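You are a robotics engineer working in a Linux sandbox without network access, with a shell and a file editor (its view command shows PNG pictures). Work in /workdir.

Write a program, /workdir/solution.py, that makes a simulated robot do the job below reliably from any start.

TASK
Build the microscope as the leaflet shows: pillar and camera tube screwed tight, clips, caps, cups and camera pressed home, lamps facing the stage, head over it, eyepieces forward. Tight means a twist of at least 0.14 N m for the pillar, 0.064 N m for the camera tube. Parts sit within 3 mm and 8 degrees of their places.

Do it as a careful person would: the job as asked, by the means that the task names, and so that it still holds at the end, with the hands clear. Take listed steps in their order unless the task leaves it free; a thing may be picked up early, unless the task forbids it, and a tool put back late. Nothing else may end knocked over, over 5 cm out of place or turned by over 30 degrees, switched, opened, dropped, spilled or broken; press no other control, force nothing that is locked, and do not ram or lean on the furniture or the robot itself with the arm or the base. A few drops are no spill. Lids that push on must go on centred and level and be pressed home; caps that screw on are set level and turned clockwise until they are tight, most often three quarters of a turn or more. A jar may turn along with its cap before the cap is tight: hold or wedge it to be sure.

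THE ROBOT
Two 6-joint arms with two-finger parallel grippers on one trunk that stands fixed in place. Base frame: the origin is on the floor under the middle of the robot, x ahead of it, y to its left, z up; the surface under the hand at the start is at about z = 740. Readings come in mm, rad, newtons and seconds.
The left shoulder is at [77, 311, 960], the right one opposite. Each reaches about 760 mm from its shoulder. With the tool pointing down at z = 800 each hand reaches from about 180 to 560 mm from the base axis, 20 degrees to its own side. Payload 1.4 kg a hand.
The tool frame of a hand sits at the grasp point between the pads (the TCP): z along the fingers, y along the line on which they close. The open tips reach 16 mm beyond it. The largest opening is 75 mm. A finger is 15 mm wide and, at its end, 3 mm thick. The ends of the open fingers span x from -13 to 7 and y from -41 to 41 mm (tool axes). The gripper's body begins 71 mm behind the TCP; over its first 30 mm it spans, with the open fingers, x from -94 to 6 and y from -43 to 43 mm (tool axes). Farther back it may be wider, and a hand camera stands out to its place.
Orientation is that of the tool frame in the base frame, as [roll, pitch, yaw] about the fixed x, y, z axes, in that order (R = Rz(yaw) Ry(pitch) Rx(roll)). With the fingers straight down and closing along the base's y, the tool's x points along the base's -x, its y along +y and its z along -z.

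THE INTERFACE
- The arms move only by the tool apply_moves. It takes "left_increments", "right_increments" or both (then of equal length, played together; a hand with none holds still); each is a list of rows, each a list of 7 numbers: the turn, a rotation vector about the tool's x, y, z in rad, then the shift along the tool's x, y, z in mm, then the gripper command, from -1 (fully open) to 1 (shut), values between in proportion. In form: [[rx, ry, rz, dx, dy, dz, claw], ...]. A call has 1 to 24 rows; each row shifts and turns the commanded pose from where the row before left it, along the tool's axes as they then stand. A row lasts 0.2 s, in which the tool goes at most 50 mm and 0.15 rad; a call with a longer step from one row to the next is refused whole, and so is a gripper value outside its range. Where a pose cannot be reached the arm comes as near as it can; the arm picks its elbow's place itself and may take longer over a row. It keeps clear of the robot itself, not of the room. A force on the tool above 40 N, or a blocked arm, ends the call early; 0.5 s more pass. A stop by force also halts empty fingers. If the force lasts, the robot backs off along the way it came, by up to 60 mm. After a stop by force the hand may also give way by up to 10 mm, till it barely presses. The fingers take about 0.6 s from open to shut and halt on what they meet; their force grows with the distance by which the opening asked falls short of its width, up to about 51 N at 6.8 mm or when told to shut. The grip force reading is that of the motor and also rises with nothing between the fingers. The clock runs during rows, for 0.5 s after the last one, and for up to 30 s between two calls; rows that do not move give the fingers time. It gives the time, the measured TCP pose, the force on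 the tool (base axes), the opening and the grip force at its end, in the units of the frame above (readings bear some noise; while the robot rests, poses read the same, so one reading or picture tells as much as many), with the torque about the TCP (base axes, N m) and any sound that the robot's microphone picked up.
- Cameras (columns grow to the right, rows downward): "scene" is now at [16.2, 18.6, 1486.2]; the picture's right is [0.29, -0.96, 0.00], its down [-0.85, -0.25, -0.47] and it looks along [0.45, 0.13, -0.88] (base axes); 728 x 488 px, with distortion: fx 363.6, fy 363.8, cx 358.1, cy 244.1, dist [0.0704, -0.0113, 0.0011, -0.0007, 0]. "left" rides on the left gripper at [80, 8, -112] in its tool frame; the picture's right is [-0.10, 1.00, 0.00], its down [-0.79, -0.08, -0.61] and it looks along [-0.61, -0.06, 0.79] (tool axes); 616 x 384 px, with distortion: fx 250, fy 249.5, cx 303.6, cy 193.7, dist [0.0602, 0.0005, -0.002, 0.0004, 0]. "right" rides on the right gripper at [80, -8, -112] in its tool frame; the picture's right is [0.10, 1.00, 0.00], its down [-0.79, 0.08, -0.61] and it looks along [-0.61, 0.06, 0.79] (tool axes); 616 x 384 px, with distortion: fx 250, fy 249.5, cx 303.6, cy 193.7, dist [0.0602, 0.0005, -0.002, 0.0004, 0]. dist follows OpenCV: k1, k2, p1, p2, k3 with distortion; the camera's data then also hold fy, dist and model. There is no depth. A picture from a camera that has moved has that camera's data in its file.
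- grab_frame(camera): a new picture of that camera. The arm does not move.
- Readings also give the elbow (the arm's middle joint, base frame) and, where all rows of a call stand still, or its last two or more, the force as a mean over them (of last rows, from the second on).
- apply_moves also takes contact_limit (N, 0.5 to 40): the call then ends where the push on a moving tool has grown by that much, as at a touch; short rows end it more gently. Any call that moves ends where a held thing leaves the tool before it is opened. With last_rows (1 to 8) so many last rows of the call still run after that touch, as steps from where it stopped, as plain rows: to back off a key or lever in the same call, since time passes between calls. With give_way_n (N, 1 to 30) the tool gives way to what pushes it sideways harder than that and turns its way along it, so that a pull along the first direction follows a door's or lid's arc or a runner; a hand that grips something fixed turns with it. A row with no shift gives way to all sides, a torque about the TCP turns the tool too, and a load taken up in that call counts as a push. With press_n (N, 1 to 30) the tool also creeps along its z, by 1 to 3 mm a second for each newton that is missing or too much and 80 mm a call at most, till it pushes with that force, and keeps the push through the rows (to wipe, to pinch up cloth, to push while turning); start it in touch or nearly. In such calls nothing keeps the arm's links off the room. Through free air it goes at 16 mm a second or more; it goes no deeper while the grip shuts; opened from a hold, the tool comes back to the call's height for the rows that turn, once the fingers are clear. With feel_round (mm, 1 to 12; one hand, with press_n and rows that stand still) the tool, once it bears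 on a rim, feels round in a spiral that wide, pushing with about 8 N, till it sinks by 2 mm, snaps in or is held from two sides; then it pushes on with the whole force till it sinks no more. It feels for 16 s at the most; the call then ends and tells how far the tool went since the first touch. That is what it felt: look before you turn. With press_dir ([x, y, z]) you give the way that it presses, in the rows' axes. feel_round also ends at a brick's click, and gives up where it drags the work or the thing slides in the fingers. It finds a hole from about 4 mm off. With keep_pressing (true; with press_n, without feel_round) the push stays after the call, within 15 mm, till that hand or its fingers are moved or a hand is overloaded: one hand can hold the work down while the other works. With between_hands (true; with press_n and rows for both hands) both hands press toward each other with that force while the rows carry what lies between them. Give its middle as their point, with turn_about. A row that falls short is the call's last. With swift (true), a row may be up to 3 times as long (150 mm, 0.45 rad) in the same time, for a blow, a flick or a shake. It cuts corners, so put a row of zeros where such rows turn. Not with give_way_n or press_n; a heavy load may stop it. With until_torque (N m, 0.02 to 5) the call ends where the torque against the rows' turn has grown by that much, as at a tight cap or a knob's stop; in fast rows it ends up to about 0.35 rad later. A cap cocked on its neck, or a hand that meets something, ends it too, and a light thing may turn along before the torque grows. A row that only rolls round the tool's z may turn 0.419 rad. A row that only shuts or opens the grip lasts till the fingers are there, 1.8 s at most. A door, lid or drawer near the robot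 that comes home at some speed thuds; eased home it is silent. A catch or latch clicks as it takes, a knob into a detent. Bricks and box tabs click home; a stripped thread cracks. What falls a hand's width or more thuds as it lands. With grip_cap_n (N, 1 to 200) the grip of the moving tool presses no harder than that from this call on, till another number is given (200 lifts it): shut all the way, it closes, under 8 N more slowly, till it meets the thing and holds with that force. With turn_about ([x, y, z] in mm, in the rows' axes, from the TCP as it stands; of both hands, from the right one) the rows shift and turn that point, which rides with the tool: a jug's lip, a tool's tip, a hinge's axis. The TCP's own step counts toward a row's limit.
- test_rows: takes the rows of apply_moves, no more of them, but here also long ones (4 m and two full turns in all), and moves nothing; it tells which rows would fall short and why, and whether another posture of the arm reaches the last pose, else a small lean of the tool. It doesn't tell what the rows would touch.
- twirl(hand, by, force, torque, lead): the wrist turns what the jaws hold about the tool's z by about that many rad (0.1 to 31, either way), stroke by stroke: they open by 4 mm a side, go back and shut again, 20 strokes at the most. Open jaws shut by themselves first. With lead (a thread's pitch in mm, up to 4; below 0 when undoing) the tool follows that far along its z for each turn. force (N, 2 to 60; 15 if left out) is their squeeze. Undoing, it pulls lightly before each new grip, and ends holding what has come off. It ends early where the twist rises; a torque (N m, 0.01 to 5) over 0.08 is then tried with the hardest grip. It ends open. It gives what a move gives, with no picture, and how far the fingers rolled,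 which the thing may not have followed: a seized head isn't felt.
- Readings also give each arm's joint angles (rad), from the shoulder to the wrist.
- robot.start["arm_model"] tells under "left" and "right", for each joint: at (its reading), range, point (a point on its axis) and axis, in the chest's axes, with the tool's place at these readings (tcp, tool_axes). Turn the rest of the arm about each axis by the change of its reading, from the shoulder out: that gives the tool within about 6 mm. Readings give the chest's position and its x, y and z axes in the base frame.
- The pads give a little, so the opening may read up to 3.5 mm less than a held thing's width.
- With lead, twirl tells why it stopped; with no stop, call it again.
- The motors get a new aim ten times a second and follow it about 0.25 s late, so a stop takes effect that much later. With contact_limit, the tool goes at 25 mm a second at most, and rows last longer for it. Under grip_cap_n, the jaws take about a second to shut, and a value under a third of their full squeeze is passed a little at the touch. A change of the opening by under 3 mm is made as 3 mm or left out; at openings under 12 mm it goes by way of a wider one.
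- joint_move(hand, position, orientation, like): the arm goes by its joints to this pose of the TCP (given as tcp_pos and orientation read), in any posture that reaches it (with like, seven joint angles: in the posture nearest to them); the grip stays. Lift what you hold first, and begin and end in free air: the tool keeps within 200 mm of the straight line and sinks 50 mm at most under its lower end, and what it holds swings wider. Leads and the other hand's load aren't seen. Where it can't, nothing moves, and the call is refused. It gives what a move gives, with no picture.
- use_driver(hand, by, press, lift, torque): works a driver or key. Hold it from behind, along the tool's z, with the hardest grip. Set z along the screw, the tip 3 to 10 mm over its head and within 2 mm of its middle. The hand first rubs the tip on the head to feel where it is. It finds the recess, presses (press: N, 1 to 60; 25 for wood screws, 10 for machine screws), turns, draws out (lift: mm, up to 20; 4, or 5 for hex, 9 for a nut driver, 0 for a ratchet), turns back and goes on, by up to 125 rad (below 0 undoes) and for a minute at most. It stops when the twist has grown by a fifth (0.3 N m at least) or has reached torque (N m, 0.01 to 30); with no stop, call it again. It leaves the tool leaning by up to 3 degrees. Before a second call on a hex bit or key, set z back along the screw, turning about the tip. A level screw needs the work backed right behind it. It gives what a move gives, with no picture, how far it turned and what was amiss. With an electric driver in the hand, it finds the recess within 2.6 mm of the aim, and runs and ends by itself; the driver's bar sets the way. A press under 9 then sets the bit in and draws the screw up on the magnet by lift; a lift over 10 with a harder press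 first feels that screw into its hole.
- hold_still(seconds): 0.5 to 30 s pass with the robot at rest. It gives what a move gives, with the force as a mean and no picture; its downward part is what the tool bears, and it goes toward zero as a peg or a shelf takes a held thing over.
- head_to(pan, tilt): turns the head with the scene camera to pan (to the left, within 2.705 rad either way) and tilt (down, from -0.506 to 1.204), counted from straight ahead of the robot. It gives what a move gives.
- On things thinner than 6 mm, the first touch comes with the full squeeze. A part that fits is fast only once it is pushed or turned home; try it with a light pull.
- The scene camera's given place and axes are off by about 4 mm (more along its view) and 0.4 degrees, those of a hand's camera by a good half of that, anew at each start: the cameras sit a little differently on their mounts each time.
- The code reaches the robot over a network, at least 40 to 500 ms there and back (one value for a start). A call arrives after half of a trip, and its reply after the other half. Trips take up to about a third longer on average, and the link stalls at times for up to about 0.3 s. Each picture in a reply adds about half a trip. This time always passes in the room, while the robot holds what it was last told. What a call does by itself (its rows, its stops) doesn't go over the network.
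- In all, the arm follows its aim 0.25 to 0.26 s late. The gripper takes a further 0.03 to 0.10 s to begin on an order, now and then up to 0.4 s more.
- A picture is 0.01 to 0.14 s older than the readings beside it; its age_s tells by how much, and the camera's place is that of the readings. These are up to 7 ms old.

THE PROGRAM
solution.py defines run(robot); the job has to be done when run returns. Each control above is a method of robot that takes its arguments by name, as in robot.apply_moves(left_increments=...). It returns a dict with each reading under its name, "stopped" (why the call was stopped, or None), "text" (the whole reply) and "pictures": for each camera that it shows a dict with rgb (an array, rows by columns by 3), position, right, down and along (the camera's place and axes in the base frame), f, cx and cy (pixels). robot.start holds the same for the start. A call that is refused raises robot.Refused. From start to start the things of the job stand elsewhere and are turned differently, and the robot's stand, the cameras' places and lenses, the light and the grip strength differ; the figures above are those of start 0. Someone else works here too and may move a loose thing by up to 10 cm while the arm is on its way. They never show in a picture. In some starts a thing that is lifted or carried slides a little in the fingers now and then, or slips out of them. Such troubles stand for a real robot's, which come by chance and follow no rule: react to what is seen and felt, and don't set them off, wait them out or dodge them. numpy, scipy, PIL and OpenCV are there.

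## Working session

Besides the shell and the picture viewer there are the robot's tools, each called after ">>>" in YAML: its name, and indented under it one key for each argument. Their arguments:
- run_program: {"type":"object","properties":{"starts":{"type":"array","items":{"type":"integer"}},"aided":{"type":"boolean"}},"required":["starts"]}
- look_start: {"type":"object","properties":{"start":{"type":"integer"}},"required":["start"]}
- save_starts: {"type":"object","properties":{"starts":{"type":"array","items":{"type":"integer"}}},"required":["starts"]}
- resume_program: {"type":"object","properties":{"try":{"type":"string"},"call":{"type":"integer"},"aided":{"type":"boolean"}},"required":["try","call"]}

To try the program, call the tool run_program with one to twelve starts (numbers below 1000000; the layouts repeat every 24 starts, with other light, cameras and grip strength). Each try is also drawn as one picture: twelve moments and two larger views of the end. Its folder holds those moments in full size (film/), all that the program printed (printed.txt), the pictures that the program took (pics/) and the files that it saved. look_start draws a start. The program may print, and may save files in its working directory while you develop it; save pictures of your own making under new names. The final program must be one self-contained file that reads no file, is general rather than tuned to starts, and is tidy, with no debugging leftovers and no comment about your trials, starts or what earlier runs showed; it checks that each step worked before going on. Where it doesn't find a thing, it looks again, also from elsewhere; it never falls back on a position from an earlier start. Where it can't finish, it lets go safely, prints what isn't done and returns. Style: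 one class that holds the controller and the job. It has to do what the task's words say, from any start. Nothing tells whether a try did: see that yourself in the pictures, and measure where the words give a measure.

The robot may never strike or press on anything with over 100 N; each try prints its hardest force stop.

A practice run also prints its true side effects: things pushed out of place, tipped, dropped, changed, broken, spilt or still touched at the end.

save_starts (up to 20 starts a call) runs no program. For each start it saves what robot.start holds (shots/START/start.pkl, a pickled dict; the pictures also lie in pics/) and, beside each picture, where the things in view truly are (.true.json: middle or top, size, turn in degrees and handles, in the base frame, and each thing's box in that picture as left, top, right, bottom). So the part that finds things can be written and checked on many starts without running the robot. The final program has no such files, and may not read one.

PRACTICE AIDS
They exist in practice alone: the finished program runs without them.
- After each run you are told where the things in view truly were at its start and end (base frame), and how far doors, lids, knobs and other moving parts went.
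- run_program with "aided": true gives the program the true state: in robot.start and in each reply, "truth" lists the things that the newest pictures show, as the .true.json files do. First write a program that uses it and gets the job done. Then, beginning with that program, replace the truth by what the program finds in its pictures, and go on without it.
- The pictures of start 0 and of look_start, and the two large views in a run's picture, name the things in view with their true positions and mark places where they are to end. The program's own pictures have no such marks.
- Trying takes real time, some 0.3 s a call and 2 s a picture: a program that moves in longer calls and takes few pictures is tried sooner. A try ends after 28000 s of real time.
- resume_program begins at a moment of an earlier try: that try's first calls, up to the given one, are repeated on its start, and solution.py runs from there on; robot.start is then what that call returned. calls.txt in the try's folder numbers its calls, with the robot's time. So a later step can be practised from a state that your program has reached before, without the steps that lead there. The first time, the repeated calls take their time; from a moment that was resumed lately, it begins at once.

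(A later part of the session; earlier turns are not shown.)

```bash
cd /workdir; cat src/l_seeing.py
```

```text
    # ------------------------------------------------------------ looking

    def shoot(self, name):
        self.view = View(self.belief, name, Picture(self.robot.grab_frame(camera=name)["pictures"][name]))

    def look(self, name, *first, but=None):
        """Takes a picture and fits all that it shows: the base, these things, the rest. Gives each thing's share of found edges."""
        belief, held, shares = self.belief, self.belief.held(name), {}
        self.shoot(name)
        belief.distrust("scene", 0.06 * (name == "scene"))
        for finger in (0, 1) if name in SIDE and not held else ():
            self.fit(finger)
        if held in first:
            self.check_grip(held, [self.view])
        rest = sorted(belief.things, key=lambda thing: ("tray" in thing.kind, -thing.shape.radius))
        for thing in dict.fromkeys([*belief.of("base"), *first, *rest]):
            shares[thing] = None if thing is but or thing.kind == "leaflet" or belief.pose(thing)[2, 3] < 0 else self.fit(thing)
            if shares[thing] is not None and shares[thing] < 0.4 and self.recapture(thing):
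                shares[thing] = self.fit(thing)
        return shares

    def fit(self, thing, extra=None, view=None):
        view, squashed = view or self.view, thing in self.belief.of("cup") and self.belief.width.get(thing.holder, 75) < 30
        return None if squashed else self.belief.observe(view.name, view.picture, thing, extra=extra)

    def support(self, things, views, extra):
        """How many edges of these things the views show, if each may be off by a step of that covariance; and of how many."""
        fits = [fit for thing in things for view in views if (fit := self.fit(thing, extra, view))]
        return sum(count for _, count, _ in fits), sum(count / max(share, 0.01) for share, count, _ in fits)

    def recapture(self, thing):
        """Looks further afield for one of the big things when the last picture does not show it where it was."""
        belief, view, before = self.belief, self.view, thing.pose
        if thing.seat and thing.kind in ("arm", "head"):
            return self.retrace(thing, np.arange(-8, 9) * 9 * DEG)
        if thing.kind in HANDLES:
            return False
        found = self.refit(thing, [(doubt((n, n, 0), (0, 0, 0.4 * n)) + doubt(2, 0.5), 0.2 + n / 300) for n in (10, 35)], 0.55)
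        moved = np.linalg.norm(thing.pose[:3, 3] - before[:3, 3]) > 20
        if thing.kind != "base":
            return found
        belief.distrust(view.name)
        if view.name in SIDE:
            self.look("scene")
            self.view = view
        elif not found and (self.fit(thing) or 0) < 0.3 and lacks(belief, view.name, view.picture, thing):
            self.lose(thing)
        if moved or thing.lost:
            raise Trouble("the base has been moved")
        return True

    def refit(self, thing, guesses, least, views=None):
        """Moves a thing to where the last picture or these views show it, if one of these guesses at how far it may have
        moved (a covariance, and by how much more of its edges have to be found) leads to a better fit."""
        belief, pose, views, best = self.belief, thing.pose, views or [self.view], (0,)
        found, sought = self.support([thing], views, doubt(0, 0))
        for (wide, gain), view in itertools.product(guesses if sought else (), views):
            fit = self.fit(thing, wide, view)
            if fit:
                belief.loosen(thing, doubt(0, 0), fit[2])
                count, total = self.support([thing], views, wide / 100)
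                thing.pose, share = pose, count / max(total, 1)
                if share - gain > max(found / sought, least - gain, best[0]) and count > 0.3 * thing.shape.radius:
                    best = share - gain, wide, fit[2]
        if best[0]:
            self.note("MOVED", thing.kind, found / sought, best[0], best[2])
            belief.loosen(thing, best[1] / 2, best[2])
        return best[0] > 0

    def retrace(self, part, yaws):
        """Turns a seated part by the one of these angles at which the last picture shows it, with what it bears,
        clearly better than as it is. Tells whether there is such an angle."""
        pose, merits = part.pose, []
        for yaw in (0, *yaws):
            part.pose = about_z(pose, yaw)
            borne = [thing for thing in self.belief.things if thing.holder is part]
            found, sought = np.add(self.support([part], [self.view], doubt(1, (0.3, 0.3, 4))),
                                   self.support(borne, [self.view], doubt(1 + 0.05 * part.shape.radius, (0.3, 0.3, 4))))
            merits.append(found / (sought + 0.2 * part.shape.radius))
            if merits[0] > 0.6:
                break
        part.pose, best = pose, np.argmax(merits)
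        self.note("retrace", part.kind, merits[0], merits[best], (0, *yaws)[best] / DEG)
        if merits[best] > max(merits[0] + 0.15, 0.5):
            self.unsettle(part, 5, yaws[best - 1])
        elif merits[0] > 0.5:
            self.unsettle(part, 4)
        return merits[best] > 0.5

    def bearing(self, part):
        """Finds which way a seated clip or lamp faces, trying all round. Tells whether the last picture shows that:
        it has to look down on the part."""
        pose, yaws, merits = part.pose, np.arange(40) * 9 * DEG, []
        if angle(self.belief.pose(part)[:3, 3] - self.view.picture.read[:3, 3], -Z) > 63 * DEG:
            return False
        for yaw in yaws:
            part.pose = about_z(pose, yaw)
            found, sought = self.support([part], [self.view], doubt(0.7, (1, 1, 4)))
            merits.append(1.7 * found - 0.7 * sought)
        part.pose, best = pose, np.argmax(merits)
        self.note("bearing", part.kind, merits[0], merits[best], yaws[best] / DEG)
        if merits[best] > 14:
            self.unsettle(part, 4, yaws[best] * (merits[best] > merits[0] + 5))
            self.fit(part)
        return merits[best] > 14

    def check_grip(self, part, views):
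        """Follows a held part if these views show that it has slid or turned between the pads."""
        belief, small = self.belief, part.shape.radius < 45
        belief.loosen(part, belief.in_grip(part, (0.2, 0.05, 0.2), (0.25, 0.25 + 1.5 * (part.kind == "clip"), 0.25), 1))
        self.refit(part, [(belief.in_grip(part, (shift, 0.2, shift), (0.5, turn + 4 * small, 0.5), roll), gain)
                          for shift, turn, roll, gain in ((0.7, 6, 12, 0.07), (2, 4, 4, 0.1), (6, 12, 12, 0.15))], 0.55, views)

    def review(self, hand, *targets, wide=True):
        """Checks before a close move that the loose things still lie where they lay."""
        belief = self.belief
        for name in ("scene", hand) if wide else (hand,):
            shares = self.look(name, *targets * (name == hand))
            self.note("review", name, [shares[thing] for thing in targets])
            for thing, share in shares.items():
                close = name == hand and thing in targets
                if thing.holder is not None or thing.kind == "base" or share is None or share > (0.5 if close else 0.35):
                    continue
                beside = name == hand and thing.kind in HANDLES and np.linalg.norm((belief.pose(targets[0]) - thing.pose)[:3, 3]) < 90
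                if (close or beside) and self.refit(thing, [(doubt((6, 6, 0.5), (2, 2, 12)), 0.2), (doubt(6, 12), 0.25)], 0.55):
                    self.fit(thing)
                elif (close and share < 0.27 and len(belief.failed) < 3) or lacks(belief, name, self.view.picture, thing):
                    self.lose(thing)
                    if not belief.held(hand) or thing.shape.radius > 45:
                        raise Trouble(f"the {thing.kind} has been moved")
        return shares[targets[0]]

    def lose(self, thing):
        """From now on a thing has to be looked for, first where it was last."""
        thing.last = apply(self.belief.pose(thing), thing.shape.middle) * [1, 1, 0] + TABLE * Z
        thing.clues = [thing.last]
        self.belief.place(thing, NOWHERE)

    def vantage(self, hand, targets, distance, rises=(35, 90), avoid=()):
        """Brings a hand's camera to where it sees some points from about this far, across the lines of sight to avoid.

        Gives its line of sight, or None if there is no such place."""
        belief, count, targets = self.belief, 6000, np.reshape(targets, (-1, 3))
        space, random = Space(belief, hand), self.random
        far, rise = distance * random.uniform(0.8, 1.9, count), random.uniform(*rises, count) * DEG
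        sight = spin(2, random.uniform(-math.pi, math.pi, count)) @ spin(1, math.pi / 2 + rise)
        axes = sight @ spin(2, random.uniform(-math.pi, math.pi, count)) @ spin(1, random.uniform(9, 27, count) * DEG)
        eyes = targets.mean(0) - far[:, None] * sight[..., 2]
        postures = space.postures(frames(eyes - axes @ [80, 0, -112], axes))
        merit = -np.abs(np.log(far / distance)) * 3 - 0.15 * np.linalg.norm(postures - belief.posture(hand), axis=1)
        merit -= 2 * np.maximum(1.1 - postures[:, 2], 0)
        if len(avoid):
            merit -= 2.5 * ((sight[..., 2] @ np.transpose(avoid)) ** 2).max(1)
        order = np.argsort(-merit)
        order = order[space.slack(postures[order]) > 0.12]
        if len(order):
            order = order[np.minimum(*space.clearance(postures[order], belief.width[hand], self.load(hand))) > 22]
        scene = [solid for solid in belief.scene(OTHER[hand]) if solid[0].distance(apply(inverse(solid[1]), targets)).min() > 3]
        for i in order[:60]:
            blocked = cast(scene, frame(eyes[i]), unit(targets - eyes[i]))[0] < np.linalg.norm(targets - eyes[i], axis=1) - 8
            merit[i] -= 4 * np.mean(blocked)
        for i in sorted(order[:60], key=lambda i: -merit[i])[:5]:
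            if self.route(hand, postures[i]):
                self.travel(hand, postures[i])
                return sight[i, :, 2]
        return None

    def tour(self, views, spots, distance):
        """Adds a view of each hand's spots to the views, from a side that they do not yet show it from."""
        belief = self.belief
        belief.floor = TABLE + max([0] + [thing.shape.high[2] - thing.shape.low[2] + 10 for thing in belief.things if thing.lost])
        try:
            for hand in SIDE:
                for spot in spots[hand]:
                    sights = [spot - view.picture.read[:3, 3] for view in views]
                    known = [unit(sight) for sight in sights if np.linalg.norm(sight) < 1.5 * distance]
                    if self.vantage(hand, spot, distance, (45, 90), known) is not None:
                        self.look(hand)
                        views.append(self.view)
                self.park(hand)
        finally:
            belief.floor = TABLE

    def sweep(self, views, things, *merits):
        """Places those of these things that are lost, the plainest first."""
        belief, arms = self.belief, self.belief.arms()
        for least in merits:
            lost = [thing for thing in things if thing.lost]
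            for view in views if lost else ():
                view.prepare(belief)
            belief.recall(arms)
            for thing in lost:
                merit = find(belief, views, thing, least)
                self.note("find", thing.kind, least, merit, not thing.lost, thing.sure)

    def search(self, everywhere):
        """Looks for the lost things, from afar near their last places or everywhere, then closely where it is in doubt."""
        belief, lost = self.belief, [thing for thing in self.belief.things if thing.lost]
        for hand in SIDE:
            self.park(hand)
        self.look("scene")
        views, base = [self.view], belief.of("base")[0]
        self.sweep(views, belief.of("base", "wide tray", "small tray"), 0.6)
        spots = self.shared([clue for thing in lost for clue in thing.clues[:1] * 3])
        (near, right), (_, left) = belief.mat
        for hand, edge in (("left", left - 150), ("right", right + 150)) if everywhere else ():
            middle = np.append(belief.mat.mean(0), TABLE) if base.lost else base.pose[:3, 3]
            inner = (edge + middle[1]) / 2 + 45 * SIDE[hand]
            grid = [(near + 370, inner), (near + 370, edge), (near + 110, edge), (near + 110, inner)]
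            spots[hand] = [middle, middle + 30 * unit([-2, SIDE[hand], 0]), *(np.append(spot, TABLE) for spot in grid),
                           middle - 150 * X, middle]
        self.tour(views, spots, 280)
        self.look("scene")
        views[0] = self.view
        if everywhere:
            belief.mat = find_mat(self.view.picture, belief.camera("scene", self.view.picture)[0])[0]
        self.sweep(views, lost, 1.15, 0.95, 0.75)
        doubtful = [thing for thing in lost if thing.kind in HANDLES and (thing.lost or not thing.sure or thing.kind in ("clip", "lamp"))]
        self.tour(views, self.shared([clue for thing in doubtful for clue in thing.clues[:1 + thing.lost] * 2]), 150)
        for thing in doubtful:
            belief.place(thing, NOWHERE)
        self.sweep(views, lost, 1.15, 0.95, 0.75)

    @staticmethod
    def shared(spots):
        """Shares spots out to the hands on whose side they lie."""
        return {hand: [spot for spot in spots if SIDE[hand] * spot[1] >= 0] for hand in SIDE}

    def survey(self):
        """Parks the arms and finds the mat and the leaflet."""
        belief = self.belief
        for hand in SIDE:
            self.follow(hand, [PARK])
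        for _ in range(3):
            self.look("scene")
            picture = self.view.picture
            belief.mat, whole = find_mat(picture, picture.read)
            if whole:
                break
            sight = np.append(belief.mat.mean(0), TABLE) - picture.read[:3, 3]
            self.take(self.robot.head_to(pan=math.atan2(sight[1], sight[0]), tilt=min(angle(sight, Z) - math.pi / 2, 1.2)))
        belief.place(belief.of("leaflet")[0], find_leaflet(picture, picture.read, belief.mat))
```

```bash
cd /workdir; cat src/d_picture.py; cat dev/t57.py; cat dev/show.py
```

```text
# ---------------------------------------------------------------- pictures and the edges in them

TABLE = 740.0


class Picture:
    """One picture with its lens, and the camera's pose as the robot reads it."""

    def __init__(self, data):
        self.rgb = np.asarray(data["rgb"])
        self.height, self.width = self.rgb.shape[:2]
        self.lens = np.array([[data["f"], 0, data["cx"]], [0, data["fy"], data["cy"]], [0, 0, 1.0]])
        self.distortion = np.array(data["dist"], float)
        self.read = frame(data["position"], square(np.column_stack([data["right"], data["down"], data["along"]])))

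    @property
    @functools.lru_cache(maxsize=4)
    def smooth(self):
        return cv2.GaussianBlur(self.rgb.astype(np.float32), (0, 0), 0.7)

    def project(self, points):
        """Pixels of points given in the camera's frame."""
        depth = np.maximum(points[..., 2], 1e-3)
        x, y = np.clip(points[..., 0] / depth, -2.2, 2.2), np.clip(points[..., 1] / depth, -2.2, 2.2)
        k1, k2, p1, p2, _ = self.distortion
        r2 = x * x + y * y
        scale = 1 + (k1 + k2 * np.minimum(r2, 3.5)) * np.minimum(r2, 3.5)
        return np.stack([self.lens[0, 0] * (x * scale + 2 * p1 * x * y + p2 * (r2 + 2 * x * x)) + self.lens[0, 2],
                         self.lens[1, 1] * (y * scale + p1 * (r2 + 2 * y * y) + 2 * p2 * x * y) + self.lens[1, 2]], -1)

    def rays(self, pixels):
        """Unit rays through pixels, in the camera's frame."""
        flat = cv2.undistortPointsIter(np.asarray(pixels, float).reshape(-1, 1, 2), self.lens, self.distortion,
                                       None, None, (cv2.TERM_CRITERIA_COUNT, 12, 0)).reshape(-1, 2)
        return unit(np.column_stack([flat, np.ones(len(flat))]))

    def contains(self, pixels, margin=0):
        return ((pixels[..., 0] >= margin) & (pixels[..., 0] <= self.width - 1 - margin)
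                & (pixels[..., 1] >= margin) & (pixels[..., 1] <= self.height - 1 - margin))

    def sample(self, pixels, image=None):
        pixels = np.asarray(pixels, np.float32)
        return cv2.remap(self.smooth if image is None else image, pixels[..., 0], pixels[..., 1], cv2.INTER_LINEAR,
                         borderMode=cv2.BORDER_REPLICATE)


def cast(scene, camera, rays):
    """Depth, material and owner (index into the scene, -1 for the table) along rays of a camera."""
    rays = rays @ camera[:3, :3].T
    depth = np.where(rays[:, 2] < -1e-3, (TABLE - 6 - camera[2, 3]) / np.minimum(rays[:, 2], -1e-3), 1e5)
    material, owner = np.where(depth < 1500, MAT, NOTHING), np.full(len(rays), -1)
    for index, (shape, pose) in enumerate(scene):
        far, kind = shape.cast((camera[:3, 3] - pose[:3, 3]) @ pose[:3, :3], rays @ pose[:3, :3])
        nearer = far < depth
        depth[nearer], material[nearer], owner[nearer] = far[nearer], kind[nearer], index
    return depth, material, owner


class Edges:
    """The visible edges of one thing of a scene, and the picture's contrast across each of them."""

    STEP = 0.5

    def __init__(self, picture, camera, scene, index, most=360):
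        shape, pose = scene[index]
        self.picture = picture
        seen = inverse(camera) @ pose
        points, directions, exists = shape.outline(inverse(seen)[:3, 3])
        inside = apply(seen, points)
        pixels = picture.project(inside)
        tangents = picture.project(inside + 0.2 * directions @ seen[:3, :3].T) - pixels
        sight = np.linalg.norm(tangents, axis=1) * inside[:, 2] / (0.2 * picture.lens[0, 0])
        ids = np.flatnonzero(exists & (inside[:, 2] > 20) & picture.contains(pixels, 3) & (sight > 0.25))
        ids = ids[np.linspace(0, len(ids) - 1, min(len(ids), 3 * most)).astype(int)]
        self.count = 0
        if not len(ids):
            return
        far = np.linalg.norm(inside[ids], axis=1)
        ids = ids[cast(scene, camera, inside[ids] / far[:, None])[0] > far - 1.2]
        if not len(ids):
            return
        normals = unit(tangents[ids])[:, ::-1] * [1, -1]
        far = np.linalg.norm(inside[ids], axis=1)
        beside = np.concatenate([pixels[ids] + way * normals for way in (-1.6, -0.3, 0.3, 1.6)])
        depth, material, owner = (v.reshape(4, -1) for v in cast(scene, camera, picture.rays(beside)))
        sharp = (material[1] != material[2]) | (np.abs(depth[1] - depth[2]) > 6)
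        sharp |= (material[0] != material[3]) & (ids >= len(points) - len(shape.ridges))
        thin = (material[0] == material[3]) & (material[1] != material[2])
        before, after = np.where(thin, material[1], material[0]), np.where(thin, material[2], material[3])
        contrast = COLOURS[after] - COLOURS[before]
        hidden = ((owner != index) & (owner >= 0) & ((depth < far - 2) | (material == NOTHING))).any(0)
        keep = sharp & ~hidden & (owner == index).any(0) & (np.linalg.norm(contrast, axis=1) > 45)
        keep = np.flatnonzero(keep)
        keep = keep[np.linspace(0, len(keep) - 1, min(len(keep), most)).astype(int)]
        self.ids, self.count = ids[keep], len(keep)
        self.points, self.pixels, self.normals = points[self.ids], pixels[self.ids], normals[keep]
        self.shiny = ((before == METAL) | (after == METAL))[keep] & ((before != BLACK) & (after != BLACK))[keep]
        self.weight = np.where(self.shiny, 0.5, 1.0)
        self.contrast, self.before, self.after = contrast[keep], before[keep], after[keep]

    def measure(self, reach):
        """Samples the picture across each edge, so many pixels to both sides."""
        self.reach, contrast, before, after = reach, self.contrast, self.before, self.after
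        self.offsets = np.arange(-self.reach, self.reach + 0.01, self.STEP)
        steps = np.arange(-self.reach - 1, self.reach + 1.01, self.STEP)
        line = self.pixels[:, None] + steps[None, :, None] * self.normals[:, None]
        sideways = self.normals[:, None, ::-1] * [0.8, -0.8]
        colours = (self.picture.sample(line + sideways) + self.picture.sample(line - sideways)) / 2
        change = colours[:, 4:] - colours[:, :-4]
        level = (colours[:, 4:] + colours[:, :-4]).mean(2) / 2
        response = np.einsum("nsc,nc->ns", change, unit(contrast))
        grey = change.sum(2) / math.sqrt(3)
        green = (change @ [-0.75, 0.65, 0.1]) * ((after == MAT).astype(float) - (before == MAT))[:, None]
        on_mat = ((after == MAT) | (before == MAT))[:, None]
        shiny = np.where(on_mat, np.maximum(2.0 * green + 0.45 * np.abs(grey), 0),
                         0.8 * np.where(((before == WHITE) | (after == WHITE))[:, None], response, np.abs(grey)))
        response = np.where(self.shiny[:, None], shiny, response) * self.picture.contains(line[:, 2:-2])
        clearness = np.maximum(response, 0) / (0.25 * level + 25)
        self.strength = np.clip((clearness - 0.1) / 0.45, 0, 1)
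        left, middle, right = response[:, :-2], response[:, 1:-1], response[:, 2:]
        peak = (middle > left) & (middle >= right)
        self.peaks = self.offsets[1:-1] + self.STEP * np.clip((right - left) / np.maximum(
            2 * (2 * middle - left - right), 1e-9), -0.5, 0.5)
        self.belief = peak * self.strength[:, 1:-1] * (0.6 + 0.4 * np.minimum(clearness[:, 1:-1] / 2, 1))

    def score(self, moves):
        """How well the edges fit when each is moved along its normal; one row of moves per guess."""
        columns = np.rint((moves + self.reach) / self.STEP).astype(int)
        found = self.strength[np.arange(self.count), np.clip(columns, 0, len(self.offsets) - 1)]
        return (found * (np.abs(moves) <= self.reach)) @ self.weight / self.weight.sum()

    def match(self, moves, spread):
        """For each edge, where the picture has it and how sure that is, given that it is expected at moves."""
        likely = self.belief * np.exp(-0.5 * ((self.peaks - moves[:, None]) / spread) ** 2)
        total = likely.sum(1)
        return (likely * self.peaks).sum(1) / np.maximum(total, 1e-9), self.weight * total / (total + 0.15)

    def motion(self, camera, pose):
        """Where the edges lie along their normals for these poses, and how that changes with a step of the thing."""
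        world = apply(pose, self.points)
        inside = (world - camera[:3, 3]) @ camera[:3, :3]
        pixels = self.picture.project(inside)
        slopes = np.stack([((self.picture.project(inside + 0.05 * axis) - pixels) * self.normals).sum(1) / 0.05
                           for axis in (X, Y, Z)], 1) @ camera[:3, :3].T
        return ((pixels - self.pixels) * self.normals).sum(1), np.hstack([slopes, cross(world - pose[:3, 3], slopes)])


def search(edges, slopes, prior):
    """The step, drawn from a wide prior, under which the edges fit best."""
    random, root = np.random.default_rng(0), np.linalg.cholesky(prior)
    middle, scatter, best = np.zeros(6), np.eye(6), np.zeros((1, 6))
    for _ in range(8):
        guesses = np.vstack([best, middle + random.standard_normal((700, 6)) @ scatter.T])
        merit = edges.score(guesses @ (slopes @ root).T) - 0.004 * (guesses ** 2).sum(1)
        best = guesses[np.argsort(-merit)[:24]]
        middle, scatter = best[:5].mean(0), np.linalg.cholesky(np.cov(best.T) + 2e-4 * np.eye(6))
    return root @ best[0]


def align(picture, camera, scene, index, prior):
    """Fits a thing's edges, given the covariance of its pose against the camera.

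    Gives the step to where it is seen, the information in the picture about that step with its gradient,
    and the share and the number of its edges that were found; None if too little of it is in view."""
    shape, start = scene[index]
    scene, step, stiff = list(scene), np.zeros(6), np.linalg.inv(prior)
    edges = Edges(picture, camera, scene, index)
    if edges.count < 14:
        return None
    slopes = edges.motion(camera, start)[1]
    doubt = math.sqrt(np.percentile(((slopes @ prior) * slopes).sum(1), 85))
    if doubt > 1.7:
        edges.measure(min(round(3 * doubt) + 2, 45))
        step = search(edges, slopes, prior)
    for spreads in ([(2.5, 1.8, 1.3)] if doubt > 4 else []) + [(1.6, 1.2, 0.9, 0.8)]:
        if step.any():
            scene[index] = shape, nudged(start, step)
            edges = Edges(picture, camera, scene, index)
            if edges.count < 14:
                return step, np.zeros((6, 6)), np.zeros(6), 0.0, 0.0
        edges.measure(round(3 * spreads[0]))
        for width in spreads:
            moves, slopes = edges.motion(camera, nudged(start, step))
            found, weight = edges.match(moves, width)
            information = slopes.T @ (slopes * weight[:, None]) / width ** 2
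            gradient = slopes.T @ (weight * (found - moves)) / width ** 2 + information @ step
            step = np.linalg.solve(stiff + information, gradient)
    return step, information, gradient, weight.sum() / edges.weight.sum(), weight.sum()


"full-circle yaw scans of seated clips/lamps at confirms"
from show import *
import re
out=[]
for st in sys.argv[1:]:
    run=rundir('035_start'+st); T=pickle.load(open(run+'/truth.pkl','rb'))
    for l in open(run+'/log.txt'):
        m=re.match(r'(\d+) confirm (clip|lamp)',l)
        if not m: continue
        n,k=int(m[1]),m[2]
        if not os.path.exists(f'{run}/seen/{n}.pkl'): continue
        name,p,B=seen(run,n); c=B.pose(name)[:3,3]
        ts=[t for t in B.things if t.kind==k and t.seat]
        if not ts: continue
        t=min(ts,key=lambda t:np.linalg.norm(B.pose(t)[:3,3]-c)); P=B.pose(t)
        cs=[x for x in T.get(n,[]) if x['name'].endswith(k)]
        x=min(cs,key=lambda x:np.linalg.norm(P[:3,3]-x['centre'])) if cs else None
        wy=math.atan2(P[1,0],P[0,0])/DEG
        err=None if x is None or np.linalg.norm(P[:3,3]-x['centre'])>50 else (x['yaw']-wy+180)%360-180
        pose=t.pose; R=[]; t0=time.time()
        for y in np.arange(40)*9:
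            t.pose=about_z(pose,y*DEG); f=B.observe(name,p,t,extra=doubt(0.7,(1,1,4)))
            R.append((f[1],f[1]/max(f[0],0.01),f[2][5]/DEG) if f else (0,0,0))
        t.pose=pose; R=np.array(R); C=B.camera(name,p)[0]; s=P[:3,3]-C[:3,3]
        out.append((st,n,k,err,R,angle(s,-Z)/DEG,np.linalg.norm(s)))
        M=R[:,0]-0.7*(R[:,1]-R[:,0]); b=M.argmax(); far=np.abs((np.arange(40)-b+20)%40-20)>1
        print(st,n,k,'true',None if err is None else round(err),'best',(b*9+R[b,2]+180)//1%360-180,'M0 %.0f/%.0f best %.0f/%.0f second %.0f'%(M[0],R[0,1],M[b],R[b,1],M[far].max()),'view %.0f %.0f'%out[-1][5:],'%.1fs'%(time.time()-t0),flush=True)
pickle.dump(out,open('/workdir/tmp/t57_%s.pkl'%sys.argv[1],'wb'))
"show.py RUN call[:kind] ... -> tmp/m.png (crops round the kind, or whole)"
import sys,os,glob,pickle,importlib.util
from lib import *
import lib; sys.modules['prog']=lib
def undump(f):
    u=pickle.Unpickler(open(f,'rb')); u.persistent_load=lambda k:SHAPES[k]; return u.load()
def seen(run,n):
    name,rgb,K,D,read,B=undump(f'{run}/seen/{n}.pkl'); p=Picture(dict(rgb=rgb,f=K[0,0],fy=K[1,1],cx=K[0,2],cy=K[1,2],dist=D,position=read[:3,3],right=read[:3,0],down=read[:3,1],along=read[:3,2])); return name,p,B
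def rundir(a): return sorted(glob.glob('/workdir/runs/*'))[-1] if a=='-' else glob.glob('/workdir/runs/*'+a)[-1]
if __name__=='__main__':
    run=rundir(sys.argv[1]); ims=[]; S=int(os.environ.get('S',330))
    for a in sys.argv[2:]:
        n,_,k=a.partition(':'); name,p,B=seen(run,n); C=B.camera(name,p)[0]; sc=B.scene(); raw=k.endswith('!'); k=k.rstrip('!'); z=1
        if '*' in k: k,z=k.split('*'); z=float(z)
        if k:
            ts=[t for t in B.things if t.kind==k]; c=apply(B.pose(name),np.zeros(3)) if name in SIDE else C[:3,3]; t=min(ts,key=lambda t:np.linalg.norm(B.pose(t)[:3,3]-c))
            m=apply(inverse(C)@B.pose(t),t.shape.middle); u=p.project(m); r=z*(t.shape.radius+14)*p.lens[0,0]/m[2]; box=(u[0]-r,u[1]-r,u[0]+r,u[1]+r)
            im=overlay(p,C,sc,[] if raw else range(len(B.things)),zoom=S/2/r,box=box,flip=name!='scene')
        else: im=overlay(p,C,sc,[] if raw else range(len(B.things)),zoom=1,flip=name!='scene')
        cv2.putText(im,n,(3,14),0,0.5,(0,255,255),1); ims.append(im)
    mont(ims,'/workdir/tmp/m.png',min(len(ims),int(os.environ.get('C',4))))
```

```bash
cd /workdir; grep -E "bearing|confirm clip|swivel" runs/036_start1/log.txt | head -40 | cut -c1-110
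```

```text
328 confirm clip 0.79 [ 0.2 -0.2 -0.3] tilt 1.39 yaw -75.82 ~[0. 0. 0.] t0/0 y-85.0 z760.0
331 bearing clip 17.61 17.61 0.00 ~[0. 0. 0.] t0/0 y-85.0 z760.0
331 confirm clip 0.66 [ 0.1  0.1 -0.1] tilt 1.40 yaw -67.12
345 swivel [67.3  0. ] [66.5  0. ] 0.14
349 bearing clip 0.57 2.86 279.00 ~[0. 0. 0.] t0/0 y-85.0 z760.0
349 confirm clip 0.42 [ 0.   0.2 -0.1] tilt 1.44 yaw -0.83
352 bearing clip -1.54 2.09 288.00 ~[0. 0. 0.] t0/0 y-85.0 z760.0
352 confirm clip 0.40 [ 0.   0.2 -0.1] tilt 1.44 yaw -0.84
355 bearing clip 2.64 10.01 333.00 ~[0. 0. 0.] t0/0 y-85.0 z760.0
355 confirm clip 0.43 [0.1 0.1 0. ] tilt 1.13 yaw -5.94
365 swivel [7.8 0. ] [6.8 0. ] 0.09
369 bearing clip -28.40 2.11 63.00 ~[0. 0. 0.] t0/0 y-85.0 z760.0
369 confirm clip 0.20 [ 0.1 -0.   0.1] tilt 0.57 yaw -1.05
372 bearing clip -30.05 1.36 351.00 ~[0. 0. 0.] t0/0 y-85.0 z760.0
372 confirm clip 0.17 [0.1 0.  0.1] tilt 0.57 yaw -1.05
375 bearing clip -4.87 18.07 72.00 ~[0. 0. 0.] t0/0 y-85.0 z760.0
375 confirm clip 0.60 [0.1 0.4 0. ] tilt 0.62 yaw 74.95
386 swivel [-74.8   0. ] [-74.3   0. ] -0.08
390 bearing clip -13.17 3.95 63.00 ~[0. 0. 0.] t0/0 y-85.0 z760.0
390 confirm clip 0.30 [-0.1  0.3 -0.1] tilt 1.07 yaw 0.48
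393 bearing clip -6.82 1.56 198.00 ~[0. 0. 0.] t0/0 y-85.0 z760.0
393 confirm clip 0.34 [-0.1  0.3 -0.1] tilt 1.07 yaw 0.48
396 bearing clip 6.37 10.10 342.00 ~[0. 0. 0.] t0/0 y-85.0 z760.0
396 confirm clip 0.46 [-0.1  0.1  0. ] tilt 1.13 yaw -6.29
408 swivel [7.9 0. ] [6.8 0. ] 0.06
412 bearing clip -32.38 0.61 225.00 ~[0. 0. 0.] t0/0 y-85.0 z760.0
412 confirm clip 0.16 [-0.2  0.1  0.2] tilt 0.98 yaw -1.03
415 bearing clip -34.03 -1.32 225.00 ~[0. 0. 0.] t0/0 y-85.0 z760.0
415 confirm clip 0.13 [-0.2  0.1  0.2] tilt 0.98 yaw -1.03
417 bearing clip -3.99 22.93 72.00 ~[0. 0. 0.] t0/0 y-85.0 z760.0
417 confirm clip 0.63 [-0.2 -0.1  0.1] tilt 0.49 yaw 75.07
433 swivel [-75.   0.] [-75.   0.] -0.03
437 bearing clip -19.32 1.35 189.00 ~[0. 0. 0.] t0/0 y-85.0 z760.0
437 confirm clip 0.25 [-0.3 -0.1  0.1] tilt 0.80 yaw 0.05
440 bearing clip -14.76 4.86 144.00 ~[0. 0. 0.] t0/0 y-85.0 z760.0
440 confirm clip 0.27 [-0.3 -0.1  0.1] tilt 0.80 yaw 0.05
442 bearing clip -0.52 9.13 171.00 ~[0. 0. 0.] t0/0 y-85.0 z760.0
442 confirm clip 0.41 [-0.3 -0.1  0.1] tilt 0.80 yaw 0.05
527 confirm clip 0.51 [ 0.4 -0.  -0.3] tilt 1.73 yaw -74.77 ~[0. 0. 0.] t0/0 y-85.0 z760.0
530 bearing clip 32.19 37.16 18.00 ~[0. 0. 0.] t0/0 y-85.0 z760.0
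```

```bash
cd /workdir/dev; S=330 C=4 python show.py 036_start1 '331:clip*1.3!' '349:clip*1.3!' '352:clip*1.3!' '355:clip*1.3!' '369:clip*1.3!' '372:clip*1.3!' '375:clip*1.3!' '375:clip*1.3'
```

```text
(no output)
```

View /workdir/tmp/m.png

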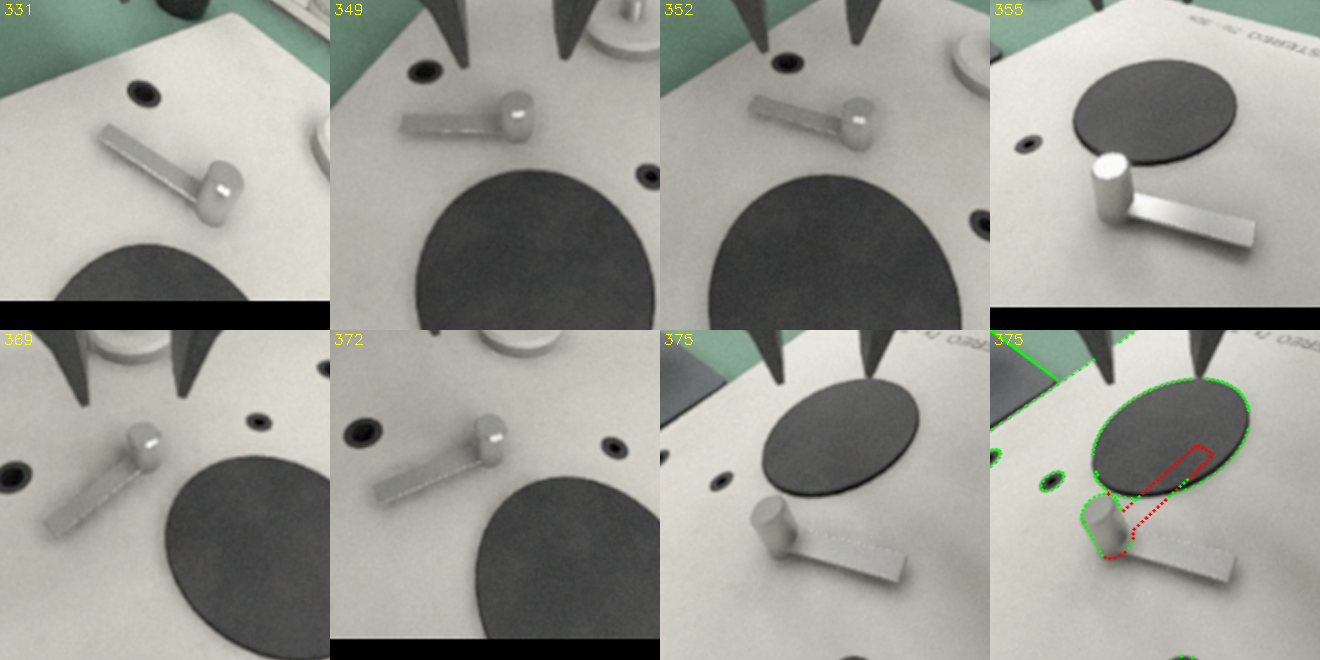

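```bash
cd /workdir; cat src/f_belief.py
```

```text
# ---------------------------------------------------------------- what is known of the arms and the things

OFFSET, FLEX, LASH, PLAY, FOOT, MOUNT = (slice(i, i + 6) for i in range(0, 36, 6))
PLAY_SPREAD = np.array([0.8, 0.9, 1.2, 2, 2, 2]) * 1e-3
ARM_ERRORS = np.concatenate([np.zeros(6), [0, 0.8, 0.3, 7.4, 9, 0], [-1.5, -0.5, -0.1, -0.5, 0, -1], np.zeros(18)]) * 1e-3
ARM_SPREAD = np.concatenate([[0.02, 0.02, 0.02, 0.05, 0.03, 0.04], [0, 0.001, 0.002, 0.005, 0.007, 0], np.full(6, 0.001),
                             PLAY_SPREAD, [14, 10, 8, 0.004, 0.006, 0.004], [1.8, 1.8, 2.5, 0.004, 0.004, 0.004]])
SCENE_SPREAD = np.array([4, 4, 7, 0.008, 0.008, 0.008])
FIRST = {"left": 0, "right": 36, "scene": 72, "things": 78}
KIT = ["leaflet", "base", "wide tray", "small tray", "head", "arm", "pillar", "sleeve", "camera", "plate", "filter",
       "tube", "eyepiece", "eyepiece", "cup", "cup", "cap", "lamp", "lamp", "clip", "clip"]
NOWHERE = frame([-1e4, 0, -1e4])


def both(axes):
    return np.kron(np.eye(2), axes[:3, :3])


def doubt(shift, turn):
    """The covariance of a step with these deviations in mm and degrees, one number or three for each."""
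    return np.diag(np.concatenate([np.broadcast_to(shift, 3), np.broadcast_to(turn, 3) * DEG]) ** 2)


class Thing:
    """A part or a fixture. Its pose counts from its holder: the room (None), a hand's name or another thing."""

    def __init__(self, kind):
        self.kind, self.shape, self.pose, self.holder = kind, SHAPES[kind], NOWHERE, None
        self.seat, self.pinched, self.last, self.clues, self.sure, self.turns = None, None, None, [], False, 0.0

    @property
    def lost(self):
        return self.holder is None and self.pose[2, 3] < 0


class Belief:
    """One Kalman filter over the errors of the arms and the cameras and the poses of all things."""

    def __init__(self):
        self.things, self.errors = [Thing(kind) for kind in KIT], np.concatenate([ARM_ERRORS, ARM_ERRORS, np.zeros(6)])
        self.covariance = np.diag(np.concatenate([ARM_SPREAD, ARM_SPREAD, SCENE_SPREAD, np.zeros(6 * len(KIT))]) ** 2)
        self.read, self.width, self.mounts, self.greens, self.mat, self.floor = {}, {}, {}, {}, None, TABLE
        self.failed = []
        self.way, self.push = ({hand: np.zeros(6) for hand in SIDE} for _ in range(2))

    def span(self, owner, part=slice(0, 6)):
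        first = FIRST[owner] if isinstance(owner, str) else FIRST["things"] + 6 * self.things.index(owner)
        return slice(first + part.start, first + part.stop)

    def take_reading(self, hand, joints, width):
        """An arm's play changes as it moves, so what was learnt of it fades."""
        kept = math.exp(-np.linalg.norm(joints - self.read.get(hand, joints)) / 0.35)
        span = self.span(hand, PLAY)
        self.errors[span] *= kept
        self.covariance[span] *= kept
        self.covariance[:, span] *= kept
        self.covariance[span, span] += (1 - kept ** 2) * np.diag(PLAY_SPREAD ** 2)
        self.way[hand] = np.clip(self.way[hand] + (joints - self.read.get(hand, joints)) / 0.0015, -1, 1)
        self.read[hand], self.width[hand] = joints, width

    def distrust(self, name, share=1 / 3):
        """Allows that a camera stands off its known place; a hand's only for as long as its arm stays near this posture."""
        span, spread_ = (self.span(name, PLAY), ARM_SPREAD[OFFSET]) if name in SIDE else (self.span(name), SCENE_SPREAD)
        self.covariance[span, span] += np.diag(share * spread_) ** 2

    def arms(self):
        return {hand: (self.read[hand], self.width[hand], self.way[hand], self.push[hand]) for hand in SIDE}

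    def recall(self, arms):
        """Takes the arms to be as they were at another time."""
        for hand, (read, width, way, push) in arms.items():
            self.take_reading(hand, read, width)
            self.way[hand], self.push[hand] = way, push

    def state(self):
        return self.errors.copy(), self.covariance.copy(), [thing.pose for thing in self.things], self.arms()

    def restore(self, state):
        self.recall(state[3])
        self.errors, self.covariance = state[0].copy(), state[1].copy()
        for thing, pose in zip(self.things, state[2]):
            thing.pose = pose

    def of(self, *kinds):
        return [thing for thing in self.things if thing.kind in kinds]

    def held(self, hand):
        return next((thing for thing in self.things if thing.holder == hand), None)

    def torques(self, hand, read):
        """What weighs on an arm's joints: itself, its load and the push that it gives."""
        return burden(hand, read, *self.load(hand)) - self.push[hand]

    def load(self, hand):
        """The weight that a hand carries and where it acts, in the tool's frame."""
        part = self.held(hand)
        return (WEIGHTS.get(part.kind, 0), apply(part.pose, part.shape.centre)) if part else ()

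    def bend(self, hand, read):
        """What has to be added to an arm's readings to get its true joint angles."""
        offset, flex, lash, play = (self.errors[self.span(hand, part)] for part in (OFFSET, FLEX, LASH, PLAY))
        return offset + flex * self.torques(hand, read) + lash * self.way[hand] + play

    def posture(self, hand):
        return self.read[hand] + self.bend(hand, self.read[hand])

    def foot(self, hand):
        """Takes an arm's nominal frame to the room's."""
        return nudged(frame(shoulder(hand)), self.errors[self.span(hand, FOOT)]) @ frame(-shoulder(hand))

    def locate(self, owner):
        """The pose of a hand's tool or of a thing, and its step for a step of each of the filter's unknowns."""
        slopes = np.zeros((6, len(self.covariance)))
        if owner is None:
            return np.eye(4), slopes
        if isinstance(owner, str):
            joints, foot = self.posture(owner), self.foot(owner)
            pose, moves = foot @ forward(owner, joints), both(foot) @ jacobian(owner, joints)
            slopes[:, self.span(owner, OFFSET)] = slopes[:, self.span(owner, PLAY)] = moves
            slopes[:, self.span(owner, FLEX)] = moves * self.torques(owner, self.read[owner])
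            slopes[:, self.span(owner, LASH)] = moves * self.way[owner]
            slopes[:, self.span(owner, FOOT)] = lever(pose[:3, 3] - shoulder(owner))
            return pose, slopes
        holder, slopes = self.locate(owner.holder)
        pose = holder @ owner.pose
        slopes = lever(pose[:3, 3] - holder[:3, 3]) @ slopes
        slopes[:, self.span(owner)] += both(pose)
        return pose, slopes

    def pose(self, owner):
        if owner is None:
            return np.eye(4)
        if isinstance(owner, str):
            return self.foot(owner) @ forward(owner, self.posture(owner))
        return self.pose(owner.holder) @ owner.pose

    def camera(self, name, picture):
        if name == "scene":
            pose, slopes, span = picture.read, np.zeros((6, len(self.covariance))), self.span(name)
        else:
            tool, slopes = self.locate(name)
            mount = self.mounts.setdefault(name, inverse(forward(name, self.read[name])) @ picture.read)
            pose, span = tool @ mount, self.span(name, MOUNT)
            slopes = lever(pose[:3, 3] - tool[:3, 3]) @ slopes
        slopes[:, span] += both(pose)
        return pose @ nudged(np.eye(4), self.errors[span]), slopes

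    def place(self, thing, pose, covariance=np.zeros((6, 6))):
        """Sets a thing down in the room; the covariance is that of a step of its middle, in the room's axes."""
        thing.holder = None
        self.pin(thing, pose, 0)
        self.loosen(thing, covariance)

    def loosen(self, thing, covariance, step=np.zeros(6)):
        """Allows that a thing has moved against its holder; counted as a step of its middle in the room's axes."""
        own = lever(-thing.shape.middle) @ both(self.pose(thing)).T
        self.covariance[self.span(thing), self.span(thing)] += own @ covariance @ own.T
        thing.pose = thing.pose @ nudged(np.eye(4), own @ step)

    def in_grip(self, part, shift, turn, roll=0):
        """The covariance of a step of a held part's middle, for deviations at the pinched point in the tool's axes.

        A part that is held by a thin round stem may also roll about it."""
        pose, on_stem = self.pose(part), part.kind in ("clip", "lamp") and np.hypot(*part.pinched[:2]) < 1
        moves = lever(pose[:3, :3] @ (part.shape.middle - part.pinched))
        slides, rolls = moves @ both(self.pose(part.holder)), moves[:, 3:] @ pose[:3, 2] * roll * DEG * on_stem
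        return slides @ doubt(shift, turn) @ slides.T + np.outer(rolls, rolls)

    def pin(self, thing, pose, covariance):
        """Sets a thing's pose against its holder afresh; the covariance is that of a step in its own frame."""
        span, thing.pose = self.span(thing), pose
        self.covariance[span] = self.covariance[:, span] = 0
        self.covariance[span, span] = covariance

    def hand_over(self, thing, holder):
        """From now on a thing rides with another holder."""
        (pose, slopes), (base, base_slopes), span = self.locate(thing), self.locate(holder), self.span(thing)
        change = np.eye(len(self.covariance))
        change[span] = both(pose).T @ (slopes - lever(pose[:3, 3] - base[:3, 3]) @ base_slopes)
        self.covariance = change @ self.covariance @ change.T
        thing.holder, thing.pose = holder, inverse(base) @ pose

    def update(self, slopes, information, gradient, floor):
        """Takes in evidence on the step that slopes stand for, which is never better than floor."""
        shared = self.covariance @ slopes.T
        gain = shared @ np.linalg.inv(np.eye(len(slopes)) + information @ (slopes @ shared + floor))
        change = gain @ gradient
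        self.covariance -= gain @ information @ shared.T
        self.covariance = (self.covariance + self.covariance.T) / 2
        self.errors += change[:FIRST["things"]]
        for thing in self.things:
            thing.pose = thing.pose @ nudged(np.eye(4), change[self.span(thing)])

    def constrain(self, slopes, wanted, deviation):
        """Takes in that the steps which slopes stand for have these values."""
        information = np.diag(1 / np.broadcast_to(deviation, len(slopes)) ** 2)
        self.update(slopes, information, information @ wanted, 0)

    def between(self, thing, other, point):
        """The slopes of a thing's step against another thing or a hand, taken at a point of the room."""
        (a, slopes), (b, other_slopes) = self.locate(thing), self.locate(other)
        return lever(point - a[:3, 3]) @ slopes - lever(point - b[:3, 3]) @ other_slopes

    def scene(self, *hands):
        """The shapes and poses of all things, then of the four fingers, then of the rest of the robot."""
        fingers, rest = [], [(TRUNK, np.eye(4))]
        for hand in hands or SIDE:
            tool, joints = self.pose(hand), apply(self.foot(hand), skeleton(hand, self.posture(hand))[1])
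            fingers += [(FINGERS[way], tool @ frame(way * self.width[hand] / 2 * Y)) for way in (1, -1)]
            rest += [(link, frame(a, rot(swing(Z, b - a)))) for link, a, b in zip(LINKS, joints[1:], joints[2:])]
            rest.append((GRIPPER, tool))
        return [(thing.shape, self.pose(thing)) for thing in self.things] + fingers + rest

    def observe(self, name, picture, thing, least=0.42, extra=None):
        """Fits a thing, or with thing = 0 or 1 a finger of the camera's hand, and learns from it if it fits.

        Gives the share of its edges that were found, or None if it is out of sight. With extra, the thing may have
        moved by a step of that covariance, and nothing is learnt: the share comes with their number and the step."""
        scene, (camera, camera_slopes) = self.scene(), self.camera(name, picture)
        if isinstance(thing, Thing):
            index, (pose, slopes) = self.things.index(thing), self.locate(thing)
        else:
            index, (tool, slopes) = len(self.things) + 2 * list(SIDE).index(name) + thing, self.locate(name)
            pose = scene[index][1]
            slopes = lever(pose[:3, 3] - tool[:3, 3]) @ slopes
        shape = scene[index][0]
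        slopes = slopes - lever(pose[:3, 3] - camera[:3, 3]) @ camera_slopes
        sight = apply(pose, shape.middle) - camera[:3, 3]
        blur = 0.2 + 0.12 * np.linalg.norm(sight) / picture.lens[0, 0]
        floor = doubt(blur, blur / shape.radius / DEG)
        floor[:3, :3] += np.outer(sight, sight) * (blur / shape.radius) ** 2
        to_origin = lever(-pose[:3, :3] @ shape.middle)
        floor = to_origin @ floor @ to_origin.T
        prior = slopes @ self.covariance @ slopes.T + floor + (0 if extra is None else to_origin @ extra @ to_origin.T)
        fit = align(picture, camera, scene, index, prior)
        if fit is None:
            return None
        step, information, gradient, share, count = fit
        if extra is not None:
            return share, count, lever(pose[:3, :3] @ shape.middle) @ step
        if step @ np.linalg.solve(prior, step) > 40:
            return 0.0
        if share > least:
            self.update(slopes, information, gradient, floor)
        return share
```

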